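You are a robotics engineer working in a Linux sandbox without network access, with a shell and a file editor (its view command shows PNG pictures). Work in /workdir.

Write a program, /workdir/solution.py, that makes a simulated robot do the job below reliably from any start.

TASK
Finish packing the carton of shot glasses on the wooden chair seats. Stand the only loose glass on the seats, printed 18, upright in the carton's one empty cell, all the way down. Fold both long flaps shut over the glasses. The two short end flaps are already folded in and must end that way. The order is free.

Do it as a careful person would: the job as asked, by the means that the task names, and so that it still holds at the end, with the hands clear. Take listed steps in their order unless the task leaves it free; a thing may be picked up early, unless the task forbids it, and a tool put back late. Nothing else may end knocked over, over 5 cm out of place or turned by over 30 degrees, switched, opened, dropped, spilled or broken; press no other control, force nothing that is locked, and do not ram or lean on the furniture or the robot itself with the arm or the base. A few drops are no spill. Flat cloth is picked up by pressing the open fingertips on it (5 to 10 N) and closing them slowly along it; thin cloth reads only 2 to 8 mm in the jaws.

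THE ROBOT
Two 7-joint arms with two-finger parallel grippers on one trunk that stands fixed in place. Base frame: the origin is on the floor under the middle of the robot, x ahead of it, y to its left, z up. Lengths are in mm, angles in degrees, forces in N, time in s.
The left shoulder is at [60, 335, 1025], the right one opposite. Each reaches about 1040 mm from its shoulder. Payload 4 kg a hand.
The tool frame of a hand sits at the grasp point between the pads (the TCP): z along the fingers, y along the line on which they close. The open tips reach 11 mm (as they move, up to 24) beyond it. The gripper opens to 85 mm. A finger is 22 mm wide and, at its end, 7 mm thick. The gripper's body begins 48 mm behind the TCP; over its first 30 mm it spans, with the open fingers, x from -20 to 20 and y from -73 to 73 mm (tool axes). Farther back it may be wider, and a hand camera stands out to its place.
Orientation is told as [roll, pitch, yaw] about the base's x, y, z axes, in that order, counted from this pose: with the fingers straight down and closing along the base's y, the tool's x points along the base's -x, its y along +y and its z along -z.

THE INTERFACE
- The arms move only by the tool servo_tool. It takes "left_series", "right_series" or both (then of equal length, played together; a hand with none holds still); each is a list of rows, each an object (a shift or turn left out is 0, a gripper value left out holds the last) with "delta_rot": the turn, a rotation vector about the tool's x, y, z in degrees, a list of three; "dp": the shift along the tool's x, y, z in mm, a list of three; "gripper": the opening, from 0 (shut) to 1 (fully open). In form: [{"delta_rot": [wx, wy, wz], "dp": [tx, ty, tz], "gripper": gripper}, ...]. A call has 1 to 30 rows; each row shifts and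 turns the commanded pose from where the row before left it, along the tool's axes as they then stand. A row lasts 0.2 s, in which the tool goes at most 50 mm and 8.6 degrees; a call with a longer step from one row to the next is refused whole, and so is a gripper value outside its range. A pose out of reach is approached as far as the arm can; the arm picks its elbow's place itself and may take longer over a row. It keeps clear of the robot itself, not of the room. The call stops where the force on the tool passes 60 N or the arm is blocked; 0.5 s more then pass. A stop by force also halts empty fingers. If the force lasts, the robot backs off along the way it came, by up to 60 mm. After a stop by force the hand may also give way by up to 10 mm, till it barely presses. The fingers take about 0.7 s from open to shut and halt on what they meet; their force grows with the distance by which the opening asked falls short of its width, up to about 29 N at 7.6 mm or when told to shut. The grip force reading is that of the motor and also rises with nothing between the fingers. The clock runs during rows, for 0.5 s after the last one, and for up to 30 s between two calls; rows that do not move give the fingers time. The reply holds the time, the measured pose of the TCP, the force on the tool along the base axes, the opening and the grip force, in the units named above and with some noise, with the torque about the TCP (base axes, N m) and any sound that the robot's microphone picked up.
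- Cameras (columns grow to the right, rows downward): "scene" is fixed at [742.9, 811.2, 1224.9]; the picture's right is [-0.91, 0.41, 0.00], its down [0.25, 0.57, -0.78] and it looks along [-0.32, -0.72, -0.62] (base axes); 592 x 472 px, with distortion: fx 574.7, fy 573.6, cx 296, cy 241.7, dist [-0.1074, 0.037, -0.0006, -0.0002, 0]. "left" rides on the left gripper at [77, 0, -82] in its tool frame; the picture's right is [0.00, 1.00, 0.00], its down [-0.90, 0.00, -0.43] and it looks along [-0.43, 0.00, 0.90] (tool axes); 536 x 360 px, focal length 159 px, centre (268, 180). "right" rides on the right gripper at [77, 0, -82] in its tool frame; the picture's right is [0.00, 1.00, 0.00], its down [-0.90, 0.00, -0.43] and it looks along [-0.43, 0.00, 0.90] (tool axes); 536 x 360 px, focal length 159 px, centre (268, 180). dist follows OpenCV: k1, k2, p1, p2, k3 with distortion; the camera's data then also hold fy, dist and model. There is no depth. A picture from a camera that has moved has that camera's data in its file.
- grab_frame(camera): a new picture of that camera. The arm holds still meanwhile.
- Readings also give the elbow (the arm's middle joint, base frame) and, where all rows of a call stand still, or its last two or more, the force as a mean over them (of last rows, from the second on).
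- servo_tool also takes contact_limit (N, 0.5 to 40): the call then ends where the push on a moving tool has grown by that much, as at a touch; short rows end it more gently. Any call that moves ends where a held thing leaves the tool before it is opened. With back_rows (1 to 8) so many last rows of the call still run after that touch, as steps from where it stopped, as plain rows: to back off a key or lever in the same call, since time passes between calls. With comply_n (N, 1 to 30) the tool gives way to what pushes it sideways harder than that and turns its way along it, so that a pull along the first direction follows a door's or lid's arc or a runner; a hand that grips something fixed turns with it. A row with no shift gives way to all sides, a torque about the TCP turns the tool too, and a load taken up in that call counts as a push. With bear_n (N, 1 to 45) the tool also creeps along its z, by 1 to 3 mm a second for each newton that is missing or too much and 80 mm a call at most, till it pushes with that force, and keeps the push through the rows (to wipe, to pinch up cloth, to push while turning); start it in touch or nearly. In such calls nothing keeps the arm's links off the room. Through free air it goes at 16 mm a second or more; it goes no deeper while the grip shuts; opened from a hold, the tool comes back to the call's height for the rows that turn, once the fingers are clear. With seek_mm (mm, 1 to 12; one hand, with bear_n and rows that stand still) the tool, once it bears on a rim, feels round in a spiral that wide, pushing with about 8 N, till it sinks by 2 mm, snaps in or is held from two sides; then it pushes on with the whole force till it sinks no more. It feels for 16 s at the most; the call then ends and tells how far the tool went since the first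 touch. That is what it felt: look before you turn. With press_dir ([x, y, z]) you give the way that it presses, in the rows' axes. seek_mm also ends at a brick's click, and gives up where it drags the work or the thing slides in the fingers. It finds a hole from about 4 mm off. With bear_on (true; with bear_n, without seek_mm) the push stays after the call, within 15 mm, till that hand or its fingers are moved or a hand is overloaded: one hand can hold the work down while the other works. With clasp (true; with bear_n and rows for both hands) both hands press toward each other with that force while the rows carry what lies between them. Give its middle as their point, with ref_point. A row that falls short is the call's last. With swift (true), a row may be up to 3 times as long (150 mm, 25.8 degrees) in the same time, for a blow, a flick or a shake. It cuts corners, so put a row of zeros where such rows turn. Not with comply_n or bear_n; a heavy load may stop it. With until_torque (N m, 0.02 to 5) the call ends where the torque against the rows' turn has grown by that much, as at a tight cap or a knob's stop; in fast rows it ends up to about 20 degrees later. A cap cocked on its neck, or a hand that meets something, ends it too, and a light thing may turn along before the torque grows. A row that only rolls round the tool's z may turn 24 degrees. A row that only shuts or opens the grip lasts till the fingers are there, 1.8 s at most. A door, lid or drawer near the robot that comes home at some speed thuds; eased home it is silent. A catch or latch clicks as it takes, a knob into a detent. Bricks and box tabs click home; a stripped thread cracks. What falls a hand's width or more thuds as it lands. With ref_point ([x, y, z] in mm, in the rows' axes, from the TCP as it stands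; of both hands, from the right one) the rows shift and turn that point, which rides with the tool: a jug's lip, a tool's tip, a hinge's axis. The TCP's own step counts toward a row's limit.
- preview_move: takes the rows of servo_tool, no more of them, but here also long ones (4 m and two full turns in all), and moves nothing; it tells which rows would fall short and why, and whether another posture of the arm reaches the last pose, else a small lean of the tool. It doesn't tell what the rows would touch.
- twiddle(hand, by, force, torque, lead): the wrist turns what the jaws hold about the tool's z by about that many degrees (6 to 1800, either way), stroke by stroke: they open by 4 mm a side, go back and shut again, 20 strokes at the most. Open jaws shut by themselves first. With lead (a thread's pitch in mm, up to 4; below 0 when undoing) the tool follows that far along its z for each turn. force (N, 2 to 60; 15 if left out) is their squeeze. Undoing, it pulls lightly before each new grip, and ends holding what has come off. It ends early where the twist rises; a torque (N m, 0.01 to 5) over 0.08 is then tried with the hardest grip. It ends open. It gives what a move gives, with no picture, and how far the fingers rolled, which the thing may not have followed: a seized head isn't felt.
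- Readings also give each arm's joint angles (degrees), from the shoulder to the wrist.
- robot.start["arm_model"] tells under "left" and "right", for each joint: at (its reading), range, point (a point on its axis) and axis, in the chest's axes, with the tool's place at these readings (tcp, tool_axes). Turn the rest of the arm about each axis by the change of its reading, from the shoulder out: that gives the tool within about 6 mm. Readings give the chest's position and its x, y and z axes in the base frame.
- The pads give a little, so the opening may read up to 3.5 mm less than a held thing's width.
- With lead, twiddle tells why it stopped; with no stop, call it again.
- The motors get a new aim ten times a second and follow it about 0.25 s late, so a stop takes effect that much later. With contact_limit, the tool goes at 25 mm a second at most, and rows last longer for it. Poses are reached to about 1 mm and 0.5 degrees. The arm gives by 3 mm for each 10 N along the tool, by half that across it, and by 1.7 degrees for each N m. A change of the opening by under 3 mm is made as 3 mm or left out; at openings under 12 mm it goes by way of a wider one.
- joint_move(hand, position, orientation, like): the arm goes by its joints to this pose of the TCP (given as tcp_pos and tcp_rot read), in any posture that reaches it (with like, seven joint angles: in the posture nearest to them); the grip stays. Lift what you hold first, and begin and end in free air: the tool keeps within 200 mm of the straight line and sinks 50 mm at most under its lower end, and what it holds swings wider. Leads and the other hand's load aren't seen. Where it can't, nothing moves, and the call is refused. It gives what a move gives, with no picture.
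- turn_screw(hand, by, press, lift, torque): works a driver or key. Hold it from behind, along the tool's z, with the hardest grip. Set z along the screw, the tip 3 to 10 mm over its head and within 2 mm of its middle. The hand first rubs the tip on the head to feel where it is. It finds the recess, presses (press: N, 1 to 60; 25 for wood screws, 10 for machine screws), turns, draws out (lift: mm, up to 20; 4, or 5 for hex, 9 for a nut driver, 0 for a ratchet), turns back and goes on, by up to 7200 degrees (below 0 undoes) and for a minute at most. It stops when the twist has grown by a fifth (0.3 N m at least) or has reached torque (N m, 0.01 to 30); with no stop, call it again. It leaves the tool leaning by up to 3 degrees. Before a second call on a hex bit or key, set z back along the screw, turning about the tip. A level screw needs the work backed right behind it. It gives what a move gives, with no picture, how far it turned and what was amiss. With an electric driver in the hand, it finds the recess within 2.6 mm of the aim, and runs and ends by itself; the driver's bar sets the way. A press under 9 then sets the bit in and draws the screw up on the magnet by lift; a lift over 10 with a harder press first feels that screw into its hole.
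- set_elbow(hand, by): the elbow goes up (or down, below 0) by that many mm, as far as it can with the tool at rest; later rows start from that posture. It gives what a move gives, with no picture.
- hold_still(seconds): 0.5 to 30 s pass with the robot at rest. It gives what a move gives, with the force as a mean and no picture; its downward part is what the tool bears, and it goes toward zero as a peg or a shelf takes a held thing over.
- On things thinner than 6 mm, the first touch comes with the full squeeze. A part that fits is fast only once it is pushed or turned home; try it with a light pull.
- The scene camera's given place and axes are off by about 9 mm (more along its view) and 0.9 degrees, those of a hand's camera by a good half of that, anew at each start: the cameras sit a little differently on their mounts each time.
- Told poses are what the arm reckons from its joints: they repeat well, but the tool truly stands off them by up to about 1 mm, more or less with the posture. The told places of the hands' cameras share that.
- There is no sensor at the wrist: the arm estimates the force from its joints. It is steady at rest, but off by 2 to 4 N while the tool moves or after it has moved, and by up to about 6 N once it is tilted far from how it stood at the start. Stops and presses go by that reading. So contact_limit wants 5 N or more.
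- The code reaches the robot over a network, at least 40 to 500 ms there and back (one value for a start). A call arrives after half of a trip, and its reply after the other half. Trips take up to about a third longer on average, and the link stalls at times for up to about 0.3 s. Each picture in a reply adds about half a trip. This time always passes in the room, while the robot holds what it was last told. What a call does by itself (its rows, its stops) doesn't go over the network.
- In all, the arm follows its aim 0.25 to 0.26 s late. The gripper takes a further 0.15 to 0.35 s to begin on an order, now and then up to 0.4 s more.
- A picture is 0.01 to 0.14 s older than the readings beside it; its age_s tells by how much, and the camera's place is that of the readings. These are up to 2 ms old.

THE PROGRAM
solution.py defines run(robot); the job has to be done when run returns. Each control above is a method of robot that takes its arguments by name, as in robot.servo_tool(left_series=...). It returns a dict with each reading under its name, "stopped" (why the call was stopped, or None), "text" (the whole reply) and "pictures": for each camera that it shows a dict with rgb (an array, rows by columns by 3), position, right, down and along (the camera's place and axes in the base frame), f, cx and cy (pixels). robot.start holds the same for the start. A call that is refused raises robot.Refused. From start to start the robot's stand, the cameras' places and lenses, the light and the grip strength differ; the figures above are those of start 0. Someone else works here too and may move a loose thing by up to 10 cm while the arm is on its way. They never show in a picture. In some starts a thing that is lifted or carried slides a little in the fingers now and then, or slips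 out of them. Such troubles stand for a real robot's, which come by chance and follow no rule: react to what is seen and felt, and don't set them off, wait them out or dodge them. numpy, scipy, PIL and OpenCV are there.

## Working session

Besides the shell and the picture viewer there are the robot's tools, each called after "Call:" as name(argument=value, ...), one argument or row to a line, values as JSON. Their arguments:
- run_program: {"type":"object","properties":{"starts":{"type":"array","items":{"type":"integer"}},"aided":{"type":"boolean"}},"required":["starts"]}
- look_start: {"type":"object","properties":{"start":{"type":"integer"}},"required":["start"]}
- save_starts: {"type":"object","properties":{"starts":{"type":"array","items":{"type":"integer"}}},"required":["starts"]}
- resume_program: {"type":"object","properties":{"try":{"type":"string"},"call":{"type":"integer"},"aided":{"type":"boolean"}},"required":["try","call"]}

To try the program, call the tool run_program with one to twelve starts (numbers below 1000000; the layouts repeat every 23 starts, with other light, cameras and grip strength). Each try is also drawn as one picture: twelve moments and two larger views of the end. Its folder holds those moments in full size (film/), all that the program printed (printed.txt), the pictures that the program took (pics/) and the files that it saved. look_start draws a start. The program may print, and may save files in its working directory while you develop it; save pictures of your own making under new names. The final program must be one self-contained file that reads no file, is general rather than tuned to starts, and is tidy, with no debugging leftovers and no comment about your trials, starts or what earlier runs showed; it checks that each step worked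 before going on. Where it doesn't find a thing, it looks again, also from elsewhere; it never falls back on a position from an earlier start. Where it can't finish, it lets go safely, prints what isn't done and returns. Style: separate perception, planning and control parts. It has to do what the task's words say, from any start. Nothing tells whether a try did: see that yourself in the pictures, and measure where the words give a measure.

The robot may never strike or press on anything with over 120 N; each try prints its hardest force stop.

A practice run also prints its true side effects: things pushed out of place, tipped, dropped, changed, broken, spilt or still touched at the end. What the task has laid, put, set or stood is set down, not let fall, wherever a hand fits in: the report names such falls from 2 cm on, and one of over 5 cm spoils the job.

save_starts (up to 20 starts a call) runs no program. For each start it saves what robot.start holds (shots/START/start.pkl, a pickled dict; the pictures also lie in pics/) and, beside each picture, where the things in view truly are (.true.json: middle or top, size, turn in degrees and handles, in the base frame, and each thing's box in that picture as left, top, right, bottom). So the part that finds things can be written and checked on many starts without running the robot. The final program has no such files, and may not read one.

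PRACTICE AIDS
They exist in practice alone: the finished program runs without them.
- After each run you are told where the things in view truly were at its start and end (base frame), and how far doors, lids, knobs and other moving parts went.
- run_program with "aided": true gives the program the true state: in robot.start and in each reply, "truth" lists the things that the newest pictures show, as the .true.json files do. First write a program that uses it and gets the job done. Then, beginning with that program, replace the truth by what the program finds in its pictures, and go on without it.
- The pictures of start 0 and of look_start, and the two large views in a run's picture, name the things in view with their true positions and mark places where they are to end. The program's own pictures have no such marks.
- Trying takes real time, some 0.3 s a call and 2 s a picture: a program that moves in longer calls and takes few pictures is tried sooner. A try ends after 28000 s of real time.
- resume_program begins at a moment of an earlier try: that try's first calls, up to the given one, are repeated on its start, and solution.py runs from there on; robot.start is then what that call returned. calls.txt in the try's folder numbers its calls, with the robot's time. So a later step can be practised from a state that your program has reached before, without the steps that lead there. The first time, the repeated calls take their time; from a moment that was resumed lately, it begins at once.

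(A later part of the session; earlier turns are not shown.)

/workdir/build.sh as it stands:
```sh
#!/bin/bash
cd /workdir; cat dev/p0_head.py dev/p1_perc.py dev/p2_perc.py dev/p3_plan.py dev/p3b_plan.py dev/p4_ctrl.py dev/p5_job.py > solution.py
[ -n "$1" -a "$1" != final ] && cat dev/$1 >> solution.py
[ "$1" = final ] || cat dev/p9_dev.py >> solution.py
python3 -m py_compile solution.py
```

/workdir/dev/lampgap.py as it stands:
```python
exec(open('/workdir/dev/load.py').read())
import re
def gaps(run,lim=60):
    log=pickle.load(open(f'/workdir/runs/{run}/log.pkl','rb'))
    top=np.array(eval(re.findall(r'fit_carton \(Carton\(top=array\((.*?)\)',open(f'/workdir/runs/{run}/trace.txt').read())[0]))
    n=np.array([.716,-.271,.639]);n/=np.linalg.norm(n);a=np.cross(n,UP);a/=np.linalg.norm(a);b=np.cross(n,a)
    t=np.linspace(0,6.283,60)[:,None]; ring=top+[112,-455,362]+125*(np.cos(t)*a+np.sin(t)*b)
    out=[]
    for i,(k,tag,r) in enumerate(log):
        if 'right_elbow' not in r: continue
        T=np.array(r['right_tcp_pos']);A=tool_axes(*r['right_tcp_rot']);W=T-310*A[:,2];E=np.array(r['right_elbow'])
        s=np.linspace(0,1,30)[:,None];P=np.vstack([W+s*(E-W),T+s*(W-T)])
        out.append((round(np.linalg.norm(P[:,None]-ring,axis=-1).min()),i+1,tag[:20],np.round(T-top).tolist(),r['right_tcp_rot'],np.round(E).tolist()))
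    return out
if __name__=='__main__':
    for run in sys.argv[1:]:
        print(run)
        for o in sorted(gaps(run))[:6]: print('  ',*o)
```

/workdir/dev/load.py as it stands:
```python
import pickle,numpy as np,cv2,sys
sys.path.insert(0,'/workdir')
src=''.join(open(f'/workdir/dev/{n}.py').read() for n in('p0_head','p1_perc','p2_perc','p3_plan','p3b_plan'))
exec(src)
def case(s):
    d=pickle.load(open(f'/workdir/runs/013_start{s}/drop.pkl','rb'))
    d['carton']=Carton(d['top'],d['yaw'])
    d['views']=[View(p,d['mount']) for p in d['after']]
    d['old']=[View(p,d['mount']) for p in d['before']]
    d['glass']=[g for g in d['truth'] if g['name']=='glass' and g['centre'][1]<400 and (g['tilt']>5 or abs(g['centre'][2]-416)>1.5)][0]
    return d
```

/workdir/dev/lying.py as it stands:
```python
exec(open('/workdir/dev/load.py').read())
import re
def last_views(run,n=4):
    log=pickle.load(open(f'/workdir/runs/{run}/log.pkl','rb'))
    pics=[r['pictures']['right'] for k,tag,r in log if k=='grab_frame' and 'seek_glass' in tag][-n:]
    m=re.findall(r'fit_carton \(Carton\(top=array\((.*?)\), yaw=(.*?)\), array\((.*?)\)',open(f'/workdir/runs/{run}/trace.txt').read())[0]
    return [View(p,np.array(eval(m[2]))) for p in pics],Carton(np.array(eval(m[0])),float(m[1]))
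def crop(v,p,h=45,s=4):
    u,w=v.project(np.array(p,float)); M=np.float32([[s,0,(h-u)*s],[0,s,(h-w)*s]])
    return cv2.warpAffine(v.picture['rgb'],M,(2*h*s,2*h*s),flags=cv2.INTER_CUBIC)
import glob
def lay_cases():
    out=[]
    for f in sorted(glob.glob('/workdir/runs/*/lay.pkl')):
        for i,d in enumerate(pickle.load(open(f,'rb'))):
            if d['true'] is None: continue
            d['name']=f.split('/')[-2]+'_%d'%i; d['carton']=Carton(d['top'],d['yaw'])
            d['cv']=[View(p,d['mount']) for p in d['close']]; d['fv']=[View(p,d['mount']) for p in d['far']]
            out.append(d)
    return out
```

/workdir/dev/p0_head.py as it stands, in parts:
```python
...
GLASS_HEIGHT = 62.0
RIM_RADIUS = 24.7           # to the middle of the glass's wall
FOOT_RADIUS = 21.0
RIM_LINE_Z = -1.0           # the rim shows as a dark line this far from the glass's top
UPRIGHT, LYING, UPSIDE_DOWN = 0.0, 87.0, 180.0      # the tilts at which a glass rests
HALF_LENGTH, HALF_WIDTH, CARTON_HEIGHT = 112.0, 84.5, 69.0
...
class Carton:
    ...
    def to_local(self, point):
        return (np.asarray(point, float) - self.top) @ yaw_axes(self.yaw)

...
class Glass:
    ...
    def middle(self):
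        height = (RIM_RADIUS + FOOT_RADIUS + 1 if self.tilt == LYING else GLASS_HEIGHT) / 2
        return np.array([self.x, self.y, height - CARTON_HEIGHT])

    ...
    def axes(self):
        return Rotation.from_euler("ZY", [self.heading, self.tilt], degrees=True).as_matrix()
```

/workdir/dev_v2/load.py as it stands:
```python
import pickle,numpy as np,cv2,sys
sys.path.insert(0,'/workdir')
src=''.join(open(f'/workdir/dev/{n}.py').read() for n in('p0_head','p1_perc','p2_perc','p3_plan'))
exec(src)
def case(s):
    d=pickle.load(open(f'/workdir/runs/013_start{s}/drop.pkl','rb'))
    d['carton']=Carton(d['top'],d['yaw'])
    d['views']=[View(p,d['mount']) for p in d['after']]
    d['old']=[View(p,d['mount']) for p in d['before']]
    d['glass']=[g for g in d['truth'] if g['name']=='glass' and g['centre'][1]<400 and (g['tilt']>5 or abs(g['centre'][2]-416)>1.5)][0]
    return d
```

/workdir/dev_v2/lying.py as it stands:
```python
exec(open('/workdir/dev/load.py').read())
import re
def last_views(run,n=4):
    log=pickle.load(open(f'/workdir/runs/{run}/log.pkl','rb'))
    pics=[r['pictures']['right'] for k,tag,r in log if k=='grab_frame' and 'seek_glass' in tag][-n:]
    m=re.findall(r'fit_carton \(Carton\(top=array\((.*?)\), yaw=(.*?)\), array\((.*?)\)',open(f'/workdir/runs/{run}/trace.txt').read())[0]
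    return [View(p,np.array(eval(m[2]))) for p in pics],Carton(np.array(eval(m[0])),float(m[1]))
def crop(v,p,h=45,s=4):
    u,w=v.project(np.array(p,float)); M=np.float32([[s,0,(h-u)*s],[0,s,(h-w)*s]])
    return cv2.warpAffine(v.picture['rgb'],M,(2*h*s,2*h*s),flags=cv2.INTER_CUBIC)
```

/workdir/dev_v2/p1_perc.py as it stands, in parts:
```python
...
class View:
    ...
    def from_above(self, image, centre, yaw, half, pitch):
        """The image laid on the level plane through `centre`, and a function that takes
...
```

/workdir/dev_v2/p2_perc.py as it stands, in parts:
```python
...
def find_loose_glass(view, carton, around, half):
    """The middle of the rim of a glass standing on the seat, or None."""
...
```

Call:
run_program(
  starts=[1,4,5,7],
  aided=true,
)

```text
start 1: the program ran to its end; ended at 265 s after 181 calls; force stops 0; side effects: none; picture: runs/017_start1/film.png
truly, at the start (base frame, mm): glass middle [440.0, -200.0, 413.0], turned 180.0 degrees; carton B second row middle cell top [463.0, 120.0, 385.0], turned 180.0 degrees; carton b wide flap middle [490.0, 18.0, 499.0], turned to 112.0 degrees (shut 0.0, open 170.0); carton b narrow flap middle [490.0, 216.0, 483.0], turned to 112.0 degrees (shut 0.0, open 170.0); ring light head middle [602.0, -335.0, 813.0], turned to 0.0 degrees (shut -55.0, open 8.0); right wooden chair middle [610.0, -239.0, 495.0], turned 178.0 degrees; ring light middle [628.0, -309.0, 556.0], turned 180.0 degrees; carton b near dust flap middle [399.0, 120.0, 450.0], turned to -0.0 degrees (shut 0.0, open 125.0); glass middle [463.0, 175.0, 416.0], turned 37.0 degrees; glass middle [408.0, 175.0, 416.0], turned 120.0 degrees; glass middle [518.0, 175.0, 416.0], turned -109.0 degrees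; carton b far dust flap middle [581.0, 120.0, 450.0], turned to -0.0 degrees (shut 0.0, open 125.0); glass middle [573.0, 175.0, 416.0], turned 33.0 degrees; divider middle [490.0, 120.0, 413.0], turned 180.0 degrees; ring light power button middle [584.0, -322.0, 406.0], slid to -0.0 (shut 0.0, open 2.0); glass middle [408.0, 120.0, 416.0], turned -144.0 degrees
truly, at the end (base frame, mm): glass middle [489.0, -209.0, 406.0], turned 176.0 degrees; carton B second row middle cell top [463.0, 120.0, 385.0], turned 180.0 degrees; carton b wide flap middle [490.0, 18.0, 499.0], turned to 112.0 degrees (shut 0.0, open 170.0); carton b narrow flap middle [490.0, 216.0, 483.0], turned to 112.0 degrees (shut 0.0, open 170.0); ring light power button middle [584.0, -322.0, 406.0], slid to -0.0 (shut 0.0, open 2.0); right wooden chair middle [610.0, -239.0, 495.0], turned 178.0 degrees; ring light middle [628.0, -309.0, 556.0], turned 180.0 degrees; glass middle [518.0, 65.0, 416.0], turned -115.0 degrees; glass middle [463.0, 65.0, 416.0], turned -173.0 degrees; glass middle [573.0, 65.0, 416.0], turned -33.0 degrees; glass middle [408.0, 65.0, 416.0], turned -18.0 degrees; divider middle [490.0, 120.0, 413.0], turned 180.0 degrees; glass middle [518.0, 120.0, 416.0], turned -118.0 degrees; carton middle [490.0, 120.0, 416.0], turned 180.0 degrees; carton b far dust flap middle [581.0, 120.0, 450.0], turned to -0.0 degrees (shut 0.0, open 125.0); glass middle [573.0, 120.0, 416.0], turned 96.0 degrees
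truly, parts that move: carton b wide flap turns from 0 (shut) to 170 (open) degrees: 112 at the start, 112 to 112 on the way, 112 at the end; carton b narrow flap turns from 0 (shut) to 170 (open) degrees: 112 at the start, 112 to 112 on the way, 112 at the end; ring light head turns from -55 (shut) to 8 (open) degrees: 0 at the start, 0 to 0.1 on the way, 0.1 at the end; carton b near dust flap turns from 0 (shut) to 125 (open) degrees: -0 at the start, -0 to -0 on the way, -0 at the end; carton b far dust flap turns from 0 (shut) to 125 (open) degrees: -0 at the start, -0 to -0 on the way, -0 at the end; ring light power button slides from 0 (shut) to 2 (open) mm: -0 at the start, -0 to -0 on the way, -0 at the end
goal -18 -279 87.0 77 true [ -17. -282.  -45.] 88
goal 5 -298 87.0 -88 true [   8. -299.  -45.] 88
ERR stopped in row 3 (right hand): the held thing left the tool; the commanded pose is now the measured one

start 4: the program ran to its end; ended at 524 s after 346 calls; force stops 0; side effects: none; picture: runs/017_start4/film.png
truly, at the start (base frame, mm): glass middle [440.0, -200.0, 413.0], turned 180.0 degrees; carton B second row middle cell top [463.0, 120.0, 385.0], turned 180.0 degrees; carton b wide flap middle [490.0, 18.0, 499.0], turned to 112.0 degrees (shut 0.0, open 170.0); carton b narrow flap middle [490.0, 216.0, 483.0], turned to 112.0 degrees (shut 0.0, open 170.0); ring light head middle [602.0, -335.0, 813.0], turned to 0.0 degrees (shut -55.0, open 8.0); smallest bag pack middle [683.0, 325.0, 438.0]; short bag pack middle [670.0, 320.0, 422.0], turned -94.0 degrees; medium bag pack middle [660.0, 317.0, 406.0], turned -88.0 degrees; long bag pack middle [656.0, 315.0, 390.0], turned -92.0 degrees; right wooden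 chair middle [610.0, -239.0, 495.0], turned 178.0 degrees; left wooden chair middle [628.0, 184.0, 495.0], turned 178.0 degrees; ring light middle [628.0, -309.0, 556.0], turned 180.0 degrees; glass middle [518.0, 175.0, 416.0], turned -109.0 degrees; glass middle [573.0, 175.0, 416.0], turned 33.0 degrees; glass middle [463.0, 175.0, 416.0], turned 37.0 degrees; carton b far dust flap middle [581.0, 120.0, 450.0], turned to -0.0 degrees (shut 0.0, open 125.0)
truly, at the end (base frame, mm): glass middle [444.0, -166.0, 413.0], turned -135.0 degrees; carton B second row middle cell top [463.0, 120.0, 385.0], turned 180.0 degrees; carton b wide flap middle [490.0, 18.0, 499.0], turned to 112.0 degrees (shut 0.0, open 170.0); carton b narrow flap middle [490.0, 216.0, 483.0], turned to 112.0 degrees (shut 0.0, open 170.0); ring light power button middle [584.0, -322.0, 406.0], slid to -0.0 (shut 0.0, open 2.0); right wooden chair middle [610.0, -239.0, 495.0], turned 178.0 degrees; glass middle [463.0, 65.0, 416.0], turned -173.0 degrees; glass middle [408.0, 65.0, 416.0], turned -18.0 degrees; ring light middle [628.0, -309.0, 556.0], turned 180.0 degrees; glass middle [518.0, 65.0, 416.0], turned -115.0 degrees; glass middle [573.0, 65.0, 416.0], turned -33.0 degrees; carton b near dust flap middle [399.0, 120.0, 450.0], turned to -0.0 degrees (shut 0.0, open 125.0); glass middle [408.0, 120.0, 416.0], turned -144.0 degrees; divider middle [490.0, 120.0, 413.0], turned 180.0 degrees; carton middle [490.0, 120.0, 416.0], turned 180.0 degrees; glass middle [518.0, 120.0, 416.0], turned -118.0 degrees
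truly, parts that move: carton b wide flap turns from 0 (shut) to 170 (open) degrees: 112 at the start, 112 to 112 on the way, 112 at the end; carton b narrow flap turns from 0 (shut) to 170 (open) degrees: 112 at the start, 112 to 112 on the way, 112 at the end; ring light head turns from -55 (shut) to 8 (open) degrees: 0 at the start, 0 to 0 on the way, 0 at the end; carton b far dust flap turns from 0 (shut) to 125 (open) degrees: -0 at the start, -0 to -0 on the way, -0 at the end; carton b near dust flap turns from 0 (shut) to 125 (open) degrees: -0 at the start, -0 to -0 on the way, -0 at the end; ring light power button slides from 0 (shut) to 2 (open) mm: -0 at the start, -0 to -0 on the way, -0 at the end
goal -28 -274 87.0 82 true [ -28. -276.  -45.] 89
goal -12 -244 87.0 128 true [ -11. -249.  -45.] 89
goal -29 -248 87.0 132 true [ -28. -251.  -45.] 89
goal -45 -282 87.0 180 true [ -45. -287.  -45.] 89
end (array([ -45.93211189, -285.85838176,  -37.81692813]), 0)

start 5: the program ran to its end; ended at 171 s after 114 calls; force stops 0; side effects: none; picture: runs/017_start5/film.png
truly, at the start (base frame, mm): glass middle [490.0, -200.0, 413.0], turned 180.0 degrees; carton B second row middle cell top [513.0, 120.0, 385.0], turned 180.0 degrees; carton b wide flap middle [540.0, 18.0, 499.0], turned to 112.0 degrees (shut 0.0, open 170.0); carton b narrow flap middle [540.0, 216.0, 483.0], turned to 112.0 degrees (shut 0.0, open 170.0); ring light head middle [652.0, -335.0, 813.0], turned to 0.0 degrees (shut -55.0, open 8.0); carton b near dust flap middle [449.0, 120.0, 450.0], turned to -0.0 degrees (shut 0.0, open 125.0); glass middle [458.0, 175.0, 416.0], turned 120.0 degrees; glass middle [513.0, 175.0, 416.0], turned 37.0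 degrees; glass middle [568.0, 175.0, 416.0], turned -109.0 degrees; carton b far dust flap middle [631.0, 120.0, 450.0], turned to -0.0 degrees (shut 0.0, open 125.0); glass middle [458.0, 120.0, 416.0], turned -144.0 degrees; divider middle [540.0, 120.0, 413.0], turned 180.0 degrees; glass middle [568.0, 120.0, 416.0], turned -118.0 degrees; carton middle [540.0, 120.0, 416.0], turned 180.0 degrees; glass middle [623.0, 175.0, 416.0], turned 33.0 degrees; glass middle [513.0, 65.0, 416.0], turned -173.0 degrees
truly, at the end (base frame, mm): glass middle [460.0, -134.0, 406.0], turned -86.0 degrees; carton B second row middle cell top [513.0, 120.0, 385.0], turned 180.0 degrees; carton b wide flap middle [540.0, 18.0, 499.0], turned to 112.0 degrees (shut 0.0, open 170.0); carton b narrow flap middle [540.0, 216.0, 483.0], turned to 112.0 degrees (shut 0.0, open 170.0); glass middle [513.0, 65.0, 416.0], turned -173.0 degrees; glass middle [458.0, 65.0, 416.0], turned -18.0 degrees; glass middle [568.0, 65.0, 416.0], turned -115.0 degrees; ring light power button middle [634.0, -322.0, 406.0], slid to -0.0 (shut 0.0, open 2.0); right wooden chair middle [660.0, -239.0, 495.0], turned 178.0 degrees; glass middle [623.0, 65.0, 416.0], turned -33.0 degrees; carton b near dust flap middle [449.0, 120.0, 450.0], turned to -0.0 degrees (shut 0.0, open 125.0); glass middle [458.0, 120.0, 416.0], turned -144.0 degrees; divider middle [540.0, 120.0, 413.0], turned 180.0 degrees; carton middle [540.0, 120.0, 416.0], turned 180.0 degrees; glass middle [568.0, 120.0, 416.0], turned -118.0 degrees; ring light middle [678.0, -309.0, 556.0], turned 180.0 degrees
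truly, parts that move: carton b wide flap turns from 0 (shut) to 170 (open) degrees: 112 at the start, 112 to 112 on the way, 112 at the end; carton b narrow flap turns from 0 (shut) to 170 (open) degrees: 112 at the start, 112 to 112 on the way, 112 at the end; ring light head turns from -55 (shut) to 8 (open) degrees: 0 at the start, 0 to 0.1 on the way, 0.1 at the end; carton b near dust flap turns from 0 (shut) to 125 (open) degrees: -0 at the start, -0 to -0 on the way, -0 at the end; carton b far dust flap turns from 0 (shut) to 125 (open) degrees: -0 at the start, -0 to -0 on the way, -0 at the end; ring light power button slides from 0 (shut) to 2 (open) mm: -0 at the start, -0 to -0 on the way, -0 at the end
goal -70 -158 87.0 -160 true [ -71. -162.  -45.] 89
ERR stopped in row 1 (right hand): the held thing left the tool; the commanded pose is now the measured one

start 7: the program ran to its end; ended at 495 s after 352 calls; force stops 0; side effects: none; picture: runs/017_start7/film.png
truly, at the start (base frame, mm): glass middle [440.0, -200.0, 413.0], turned 180.0 degrees; carton B second row middle cell top [463.0, 120.0, 385.0], turned 180.0 degrees; carton b wide flap middle [490.0, 18.0, 499.0], turned to 112.0 degrees (shut 0.0, open 170.0); carton b narrow flap middle [490.0, 216.0, 483.0], turned to 112.0 degrees (shut 0.0, open 170.0); ring light head middle [602.0, -335.0, 813.0], turned to 0.0 degrees (shut -55.0, open 8.0); smallest bag pack middle [683.0, 325.0, 438.0]; short bag pack middle [670.0, 320.0, 422.0], turned -94.0 degrees; medium bag pack middle [660.0, 317.0, 406.0], turned -88.0 degrees; right wooden chair middle [610.0, -239.0, 495.0], turned 178.0 degrees; long bag pack middle [656.0, 315.0, 390.0], turned -92.0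 degrees; ring light middle [628.0, -309.0, 556.0], turned 180.0 degrees; glass middle [518.0, 65.0, 416.0], turned -115.0 degrees; glass middle [518.0, 175.0, 416.0], turned -109.0 degrees; glass middle [573.0, 65.0, 416.0], turned -33.0 degrees; carton b far dust flap middle [581.0, 120.0, 450.0], turned to -0.0 degrees (shut 0.0, open 125.0); glass middle [573.0, 175.0, 416.0], turned 33.0 degrees
truly, at the end (base frame, mm): glass middle [443.0, -166.0, 413.0], turned -136.0 degrees; carton B second row middle cell top [463.0, 120.0, 385.0], turned 180.0 degrees; carton b wide flap middle [490.0, 18.0, 499.0], turned to 112.0 degrees (shut 0.0, open 170.0); carton b narrow flap middle [490.0, 216.0, 483.0], turned to 112.0 degrees (shut 0.0, open 170.0); ring light power button middle [584.0, -322.0, 406.0], slid to -0.0 (shut 0.0, open 2.0); right wooden chair middle [610.0, -239.0, 495.0], turned 178.0 degrees; glass middle [463.0, 65.0, 416.0], turned -173.0 degrees; glass middle [408.0, 65.0, 416.0], turned -18.0 degrees; ring light middle [628.0, -309.0, 556.0], turned 180.0 degrees; glass middle [518.0, 65.0, 416.0], turned -115.0 degrees; glass middle [573.0, 65.0, 416.0], turned -33.0 degrees; carton b near dust flap middle [399.0, 120.0, 450.0], turned to -0.0 degrees (shut 0.0, open 125.0); glass middle [408.0, 120.0, 416.0], turned -144.0 degrees; divider middle [490.0, 120.0, 413.0], turned 180.0 degrees; carton middle [490.0, 120.0, 416.0], turned 180.0 degrees; glass middle [518.0, 120.0, 416.0], turned -118.0 degrees
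truly, parts that move: carton b wide flap turns from 0 (shut) to 170 (open) degrees: 112 at the start, 112 to 112 on the way, 112 at the end; carton b narrow flap turns from 0 (shut) to 170 (open) degrees: 112 at the start, 112 to 112 on the way, 112 at the end; ring light head turns from -55 (shut) to 8 (open) degrees: 0 at the start, 0 to 0 on the way, 0 at the end; carton b far dust flap turns from 0 (shut) to 125 (open) degrees: -0 at the start, -0 to -0 on the way, -0 at the end; ring light power button slides from 0 (shut) to 2 (open) mm: -0 at the start, -0 to -0 on the way, -0 at the end; carton b near dust flap turns from 0 (shut) to 125 (open) degrees: -0 at the start, -0 to -0 on the way, -0 at the end
goal -2 -217 87.0 -143 true [  -2. -221.  -45.] 89
goal 20 -222 87.0 25 true [  19. -226.  -45.] 89
goal 2 -268 87.0 110 true [   2. -269.  -45.] 89
goal -45 -285 87.0 180 true [ -45. -288.  -45.] 89
end (array([ -46.97477174, -286.9125691 ,  -38.4342717 ]), 0)
```

```bash
cd /workdir && sed -i 's/UPRIGHT, LYING, UPSIDE_DOWN = 0.0, 87.0/UPRIGHT, LYING, UPSIDE_DOWN = 0.0, 88.0/' dev/p0_head.py && python3 - <<'E'
h=open('dev/p0_head.py').read()
h=h.replace("height = (RIM_RADIUS + FOOT_RADIUS + 1 if self.tilt == LYING else GLASS_HEIGHT) / 2","height = 24.0 if self.tilt == LYING else GLASS_HEIGHT / 2")
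open('dev/p0_head.py','w').write(h)
E
python3 dev/lampgap.py 017_start1 017_start4 017_start5 017_start7 | cut -c1-140 | awk 'NR%7==1||NR%7==2||NR%7==3'
cat > dev/p2b_perc.py <<'E'
# ---- A fallen glass ------------------------------------------------------------------

def find_print(views, carton):
    """Where the glass's violet print shows on the seats, in the carton's frame, or None."""
    maps = []
    for view in views:
        red, green, blue = np.moveaxis(cv2.GaussianBlur(view.rgb, (0, 0), 0.8), -1, 0)
        violet = np.clip(np.minimum(red - green, blue - green) / (green + 30), 0.0, 0.2)
        plan, to_base = view.from_above(violet, carton.to_base([30, -230, 24 - CARTON_HEIGHT]),
                                        carton.yaw, 260, 2.0)
        maps.append(cv2.GaussianBlur(np.nan_to_num(plan), (0, 0), 8.0))
    score = np.mean(maps, axis=0)
    x, y, _ = np.moveaxis(carton.to_local(to_base(*np.indices(score.shape)[..., None])), -1, 0)
    score[(y > -HALF_WIDTH - 10) | (x < -HALF_LENGTH - 25)] = 0.0
    best = np.unravel_index(np.argmax(score), score.shape)
    return np.array([x[best], y[best], score[best]])


def glass_outline(glass, camera):
    """The glass as a camera sees it, in the carton's frame and from the glass's middle: points
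    on its silhouette, and on its whole rim, each with the way that is outward there."""
    axis = glass.axes[:, 2]
    side = np.cross(axis, glass.middle - camera)
    side /= np.linalg.norm(side)
    on = np.cross(side, axis)
    on *= -np.sign(on @ (glass.middle - camera)) * np.sign(axis @ (glass.middle - camera))
    turn = np.linspace(0, 2 * np.pi, 20, endpoint=False)[:, None] + np.pi / 20
    radial = np.cos(turn) * side + np.sin(turn) * on
    rim = (GLASS_HEIGHT / 2 + RIM_LINE_Z) * axis + RIM_RADIUS * radial
    foot = -(GLASS_HEIGHT / 2 - 2) * axis - FOOT_RADIUS * radial
    share = np.linspace(0, 1, 8)[:, None]
    sides = [(s * (FOOT_RADIUS + share * (RIM_RADIUS - FOOT_RADIUS)) * side + (share - 0.5) * (GLASS_HEIGHT - 4) * axis)
             for s in (1, -1)]
    return [rim[:10], foot[:10], *sides], rim


E
sed -i 's#dev/p2_perc.py dev/p3_plan#dev/p2_perc.py dev/p2b_perc.py dev/p3_plan#' build.sh; sed -i "s/'p2_perc','p3_plan'/'p2_perc','p2b_perc','p3_plan'/" dev/load.py
python3 - <<'E'
exec(open('/workdir/dev/lying.py').read())
np.set_printoptions(precision=4,suppress=True)
for d in lay_cases():
    a=find_print(d['fv'],d['carton']);b=find_print(d['cv'],d['carton'])
    print(d['name'],np.round(d['true'][:2]),'far',np.round(a[:2]-d['true'][:2]),a[2].round(4),'close',np.round(b[:2]-d['true'][:2]),b[2].round(4), 'upright?',[find_loose_glass(v,d['carton'],d['carton'].to_base([-45,-212,0]),380) is not None for v in d['fv']])
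for run,p in(('015_start1',(442,-156,406)),('014_start1',(433,-32,406)),('010_start2',(507,-45,406))):
    vs,c=last_views(run); a=find_print(vs,c); print(run,np.round(a[:2]-c.to_local(p)[:2]),a[2].round(4))
for s in (0,1,3,4,6,7,8,9,10,11,12):
    d=case(s); a=find_print(d['views'][:4],d['carton']); t=d['carton'].to_local(d['glass']['centre']); print(s,np.round(t),np.round(a[:2]),a[2].round(4))
E
```

```text
017_start1
   101 1 move<survey [32.0, -271.0, 290.0] [0.0, -0.1, 0.0] [382.0, -295.0, 1293.0]
   110 173 move<swing<regrasp [-25.0, -304.0, 27.0] [0.1, 3.9, 92.6] [466.0, -242.0, 1091.0]
017_start4
   102 45 move<swing<regrasp [-45.0, -298.0, 29.0] [-0.2, 0.0, 159.2] [473.0, -276.0, 1088.0]
   109 98 move<swing<regrasp [-46.0, -298.0, 29.0] [-0.2, 0.1, 81.1] [469.0, -259.0, 1092.0]
017_start5
   122 69 move<swing<regrasp [-46.0, -299.0, 29.0] [0.0, 0.2, 0.1] [471.0, -270.0, 1089.0]
   124 108 move<swing<regrasp [-68.0, -182.0, 21.0] [-20.2, -5.7, -158.0] [465.0, -223.0, 1058.0]
017_start7
   92 177 move<swing<regrasp [-2.0, -262.0, 24.0] [-0.2, 4.0, 25.3] [473.0, -262.0, 1068.0]
   100 175 move<swing<regrasp [-23.0, -280.0, 27.0] [-0.1, 2.1, 25.3] [470.0, -258.0, 1084.0]
016_start0_0 [ -30. -237.] far [ 156. -203.] 0.0259 close [ 106. -253.] 0.0327 upright? [False, False, False, False]
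016_start0_1 [   9. -219.] far [ 121. -219.] 0.0266 close [  67. -271.] 0.0318 upright? [False, False, False, False]
016_start0_2 [ -47. -261.] far [ 187. -177.] 0.0262 close [ 123. -229.] 0.0327 upright? [False, False, False, False]
017_start1_0 [ -17. -282.] far [-11.  -4.] 0.0169 close [-1. -0.] 0.0281 upright? [False, False, False, False]
017_start1_1 [   8. -299.] far [ 148. -191.] 0.0082 close [216. 125.] 0.0102 upright? [False, False, False, False]
017_start4_0 [ -28. -276.] far [-10.  -4.] 0.015 close [-8. -0.] 0.0249 upright? [False, False, False, False]
017_start4_1 [ -11. -249.] far [ -5. -11.] 0.015 close [ 1. -9.] 0.0269 upright? [False, False, False, False]
017_start4_2 [ -28. -251.] far [ -6. -11.] 0.0131 close [-2. -9.] 0.0233 upright? [False, False, False, False]
017_start4_3 [ -45. -287.] far [335. 129.] 0.0092 close [  9. -15.] 0.0136 upright? [False, False, False, False]
017_start5_0 [ -71. -162.] far [ 1. 18.] 0.013 close [ 5. 20.] 0.0144 upright? [False, False, False, False]
017_start7_0 [  -2. -221.] far [16. -7.] 0.0082 close [22. -1.] 0.0136 upright? [False, False, False, False]
017_start7_1 [  19. -226.] far [ 1. 12.] 0.0194 close [ 7. 14.] 0.019 upright? [False, False, False, False]
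017_start7_2 [   2. -269.] far [ -4. -11.] 0.0139 close [-2. -5.] 0.0283 upright? [False, False, False, False]
017_start7_3 [ -45. -288.] far [335. 130.] 0.0061 close [  7. -14.] 0.0134 upright? [False, False, False, False]
015_start1 [ 1. -4.] 0.0159
014_start1 [4. 1.] 0.0085
010_start2 [9. 6.] 0.0286
0 [-35. -48.  28.] [ 134. -436.] 0.0256
1 [ -47. -214.  -38.] [ 162. -466.] 0.009
3 [-27. -63.  23.] [  78. -490.] 0.0121
4 [-34.   5.   4.] [ 280. -160.] 0.0086
6 [ -47. -214.  -38.] [  76. -490.] 0.0206
7 [-32. -66.  22.] [ 290. -158.] 0.007
8 [ -42. -160.  -38.] [ 290. -158.] 0.0053
9 [ -34. -219.  -38.] [ 154. -490.] 0.0076
10 [-18. -63.  19.] [ 160. -490.] 0.0075
11 [-25.   6.   3.] [ 254. -166.] 0.0028
12 [-23. -63.  22.] [  94. -450.] 0.0173
```

```bash
cd /workdir && cat > dev/p2b_perc.py <<'E'
# ---- A fallen glass ------------------------------------------------------------------

def find_prints(views, carton, count=3):
    """The likeliest places of the glass's violet print amid the wood of the seats, in the
    carton's frame."""
    maps = []
    for view in views:
        plan, to_base = view.from_above(view.rgb, carton.to_base([30, -270, 24 - CARTON_HEIGHT]),
                                        carton.yaw, 200, 1.0)
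        red, green, blue = np.moveaxis(np.nan_to_num(plan), -1, 0)
        violet = np.clip((np.minimum(red, blue) - green - 4) / (green + 40), 0.0, 0.15)
        wood = cv2.GaussianBlur(np.float32(red > 1.4 * blue + 15), (0, 0), 25.0)
        maps.append(cv2.GaussianBlur(violet, (0, 0), 12.0) * wood ** 2)
    score, places = np.mean(maps, axis=0), []
    for _ in range(count):
        row, col = np.unravel_index(np.argmax(score), score.shape)
        places.append(np.r_[carton.to_local(to_base(row, col))[:2],score[row,col]*1000])
        cv2.circle(score, (int(col), int(row)), 50, 0.0, -1)
    return places


E
cat > dev/t_print.py <<'E'
exec(open('/workdir/dev/lying.py').read())
np.set_printoptions(precision=1,suppress=True)
def rep(n,vs,c,t):
    a=find_prints(vs,c); print(n,np.round(t[:2]),*[f'{np.linalg.norm(p[:2]-t[:2]):4.0f}:{p[2]:5.2f}' for p in a],sep='  ')
for d in lay_cases():
    rep(d['name']+' far',d['fv'],d['carton'],d['true']);rep(d['name']+' all',d['fv']+d['cv'],d['carton'],d['true'])
for run,p in(('015_start1',(442,-156,406)),('014_start1',(433,-32,406)),('010_start2',(507,-45,406))):
    vs,c=last_views(run); rep(run,vs,c,c.to_local(p))
for s in (0,1,3,4,6,7,8,9,10,11,12):
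    d=case(s); rep(s,d['views'][:4],d['carton'],d['carton'].to_local(d['glass']['centre']))
E
python3 dev/t_print.py
```

```text
016_start0_0 far  [ -30. -237.]   228: 0.07   211: 0.02   186: 0.02
016_start0_0 all  [ -30. -237.]    18: 1.19   124: 0.10   167: 0.06
016_start0_1 far  [   9. -219.]    22: 5.55   225: 0.12   254: 0.06
016_start0_1 all  [   9. -219.]    20: 6.64   116: 0.10   225: 0.07
016_start0_2 far  [ -47. -261.]   212: 0.07    21: 0.06   201: 0.05
016_start0_2 all  [ -47. -261.]    16: 1.77   156: 0.10   229: 0.05
017_start1_0 far  [ -17. -282.]    14: 9.89    36: 0.20    44: 0.03
017_start1_0 all  [ -17. -282.]     7:11.48    43: 0.24    47: 0.07
017_start1_1 far  [   8. -299.]    27: 1.91   248: 0.00    48: 0.00
017_start1_1 all  [   8. -299.]    28: 1.12   254: 0.02    43: 0.01
017_start4_0 far  [ -28. -276.]    14:10.22    38: 0.05   277: 0.03
017_start4_0 all  [ -28. -276.]    10:12.56    42: 0.07    48: 0.05
017_start4_1 far  [ -11. -249.]    12: 8.26    40: 0.06    59: 0.03
017_start4_1 all  [ -11. -249.]     8:12.02    42: 0.13    49: 0.05
017_start4_2 far  [ -28. -251.]    15: 8.84    37: 0.03   269: 0.03
017_start4_2 all  [ -28. -251.]     9:11.48    41: 0.11    48: 0.03
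017_start4_3 far  [ -45. -287.]    17: 3.97   298: 0.01    58: 0.01
017_start4_3 all  [ -45. -287.]    17: 6.33    38: 0.05    58: 0.01
017_start5_0 far  [ -71. -162.]    18: 8.58    60: 0.02    35: 0.01
017_start5_0 all  [ -71. -162.]    19: 7.59    67: 0.03    33: 0.02
017_start7_0 far  [  -2. -221.]    20: 5.18    39: 0.01   237: 0.01
017_start7_0 all  [  -2. -221.]    20: 8.08    50: 0.06    42: 0.01
017_start7_1 far  [  19. -226.]    15: 9.79    47: 0.04    38: 0.03
017_start7_1 all  [  19. -226.]    16:11.05    47: 0.06    48: 0.06
017_start7_2 far  [   2. -269.]    12: 7.21    38: 0.06    62: 0.02
017_start7_2 all  [   2. -269.]     6:10.35    44: 0.14    56: 0.07
017_start7_3 far  [ -45. -288.]    17: 3.57    58: 0.01    50: 0.00
017_start7_3 all  [ -45. -288.]    16: 5.86    37: 0.04    57: 0.01
015_start1  [ -49. -276.]     8: 8.96    43: 0.35    51: 0.03
014_start1  [ -58. -151.]     6: 3.03    45: 0.02    53: 0.00
010_start2  [ -33. -164.]    11:15.74    58: 0.11    40: 0.10
0  [-35. -48.]   432: 0.06   293: 0.04   412: 0.04
1  [ -47. -214.]   263: 0.01   276: 0.00   213: 0.00
3  [-27. -63.]    13: 1.47    62: 0.01   381: 0.01
4  [-34.   5.]   494: 0.00   494: 0.00   494: 0.00
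6  [ -47. -214.]    26: 0.03   273: 0.01   242: 0.01
7  [-32. -66.]    26: 0.05    25: 0.00    48: 0.00
8  [ -42. -160.]   272: 0.06    30: 0.03   222: 0.00
9  [ -34. -219.]   268: 0.00   218: 0.00   240: 0.00
10  [-18. -63.]   261: 0.04   465: 0.00   413: 0.00
11  [-25.   6.]   497: 0.00   497: 0.00   497: 0.00
12  [-23. -63.]   414: 0.00   374: 0.00   424: 0.00
```

```bash
cd /workdir && python3 - <<'E'
exec(open('/workdir/dev/lying.py').read())
import warnings; warnings.simplefilter('ignore')
def milk(vs,c):
    P=[]
    for v in vs:
        m=np.log((v.rgb[...,2]+15)/(v.rgb[...,0]+15))
        m[(v.rgb[...,0]<1.15*v.rgb[...,2]+10)]=np.nan
        P.append(v.from_above(m,c.to_base([30,-270,24-69]),c.yaw,200,1.5)[0])
    P=np.array(P); M=np.nanpercentile(P,35,axis=0); return M
L=lay_cases(); tiles=[]
S=[(d['fv']+d['cv'],d['carton'],d['true']) for d in (L[0],L[1],L[3],L[4],L[5],L[9],L[10])]
for run,p in(('015_start1',(442,-156,406)),('014_start1',(433,-32,406)),('010_start2',(507,-45,406))):
    vs,c=last_views(run); S.append((vs,c,c.to_local(p)))
for s in (9,8):
    d=case(s); S.append((d['views'][:4],d['carton'],d['carton'].to_local(d['glass']['centre'])))
for vs,c,t in S:
    M=milk(vs,c); im=cv2.applyColorMap(np.uint8(np.clip(np.nan_to_num((M+1.6)/1.4),0,1)*255),cv2.COLORMAP_VIRIDIS)
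    cv2.circle(im,(int((t[1]+270)/1.5+133),int((t[0]-30)/1.5+133)),32,(0,0,255),1); tiles.append(im)
cv2.imwrite('v/milk.png',np.vstack([np.hstack(tiles[i:i+4]) for i in(0,4,8)]))
E
```

```text
(no output)
```

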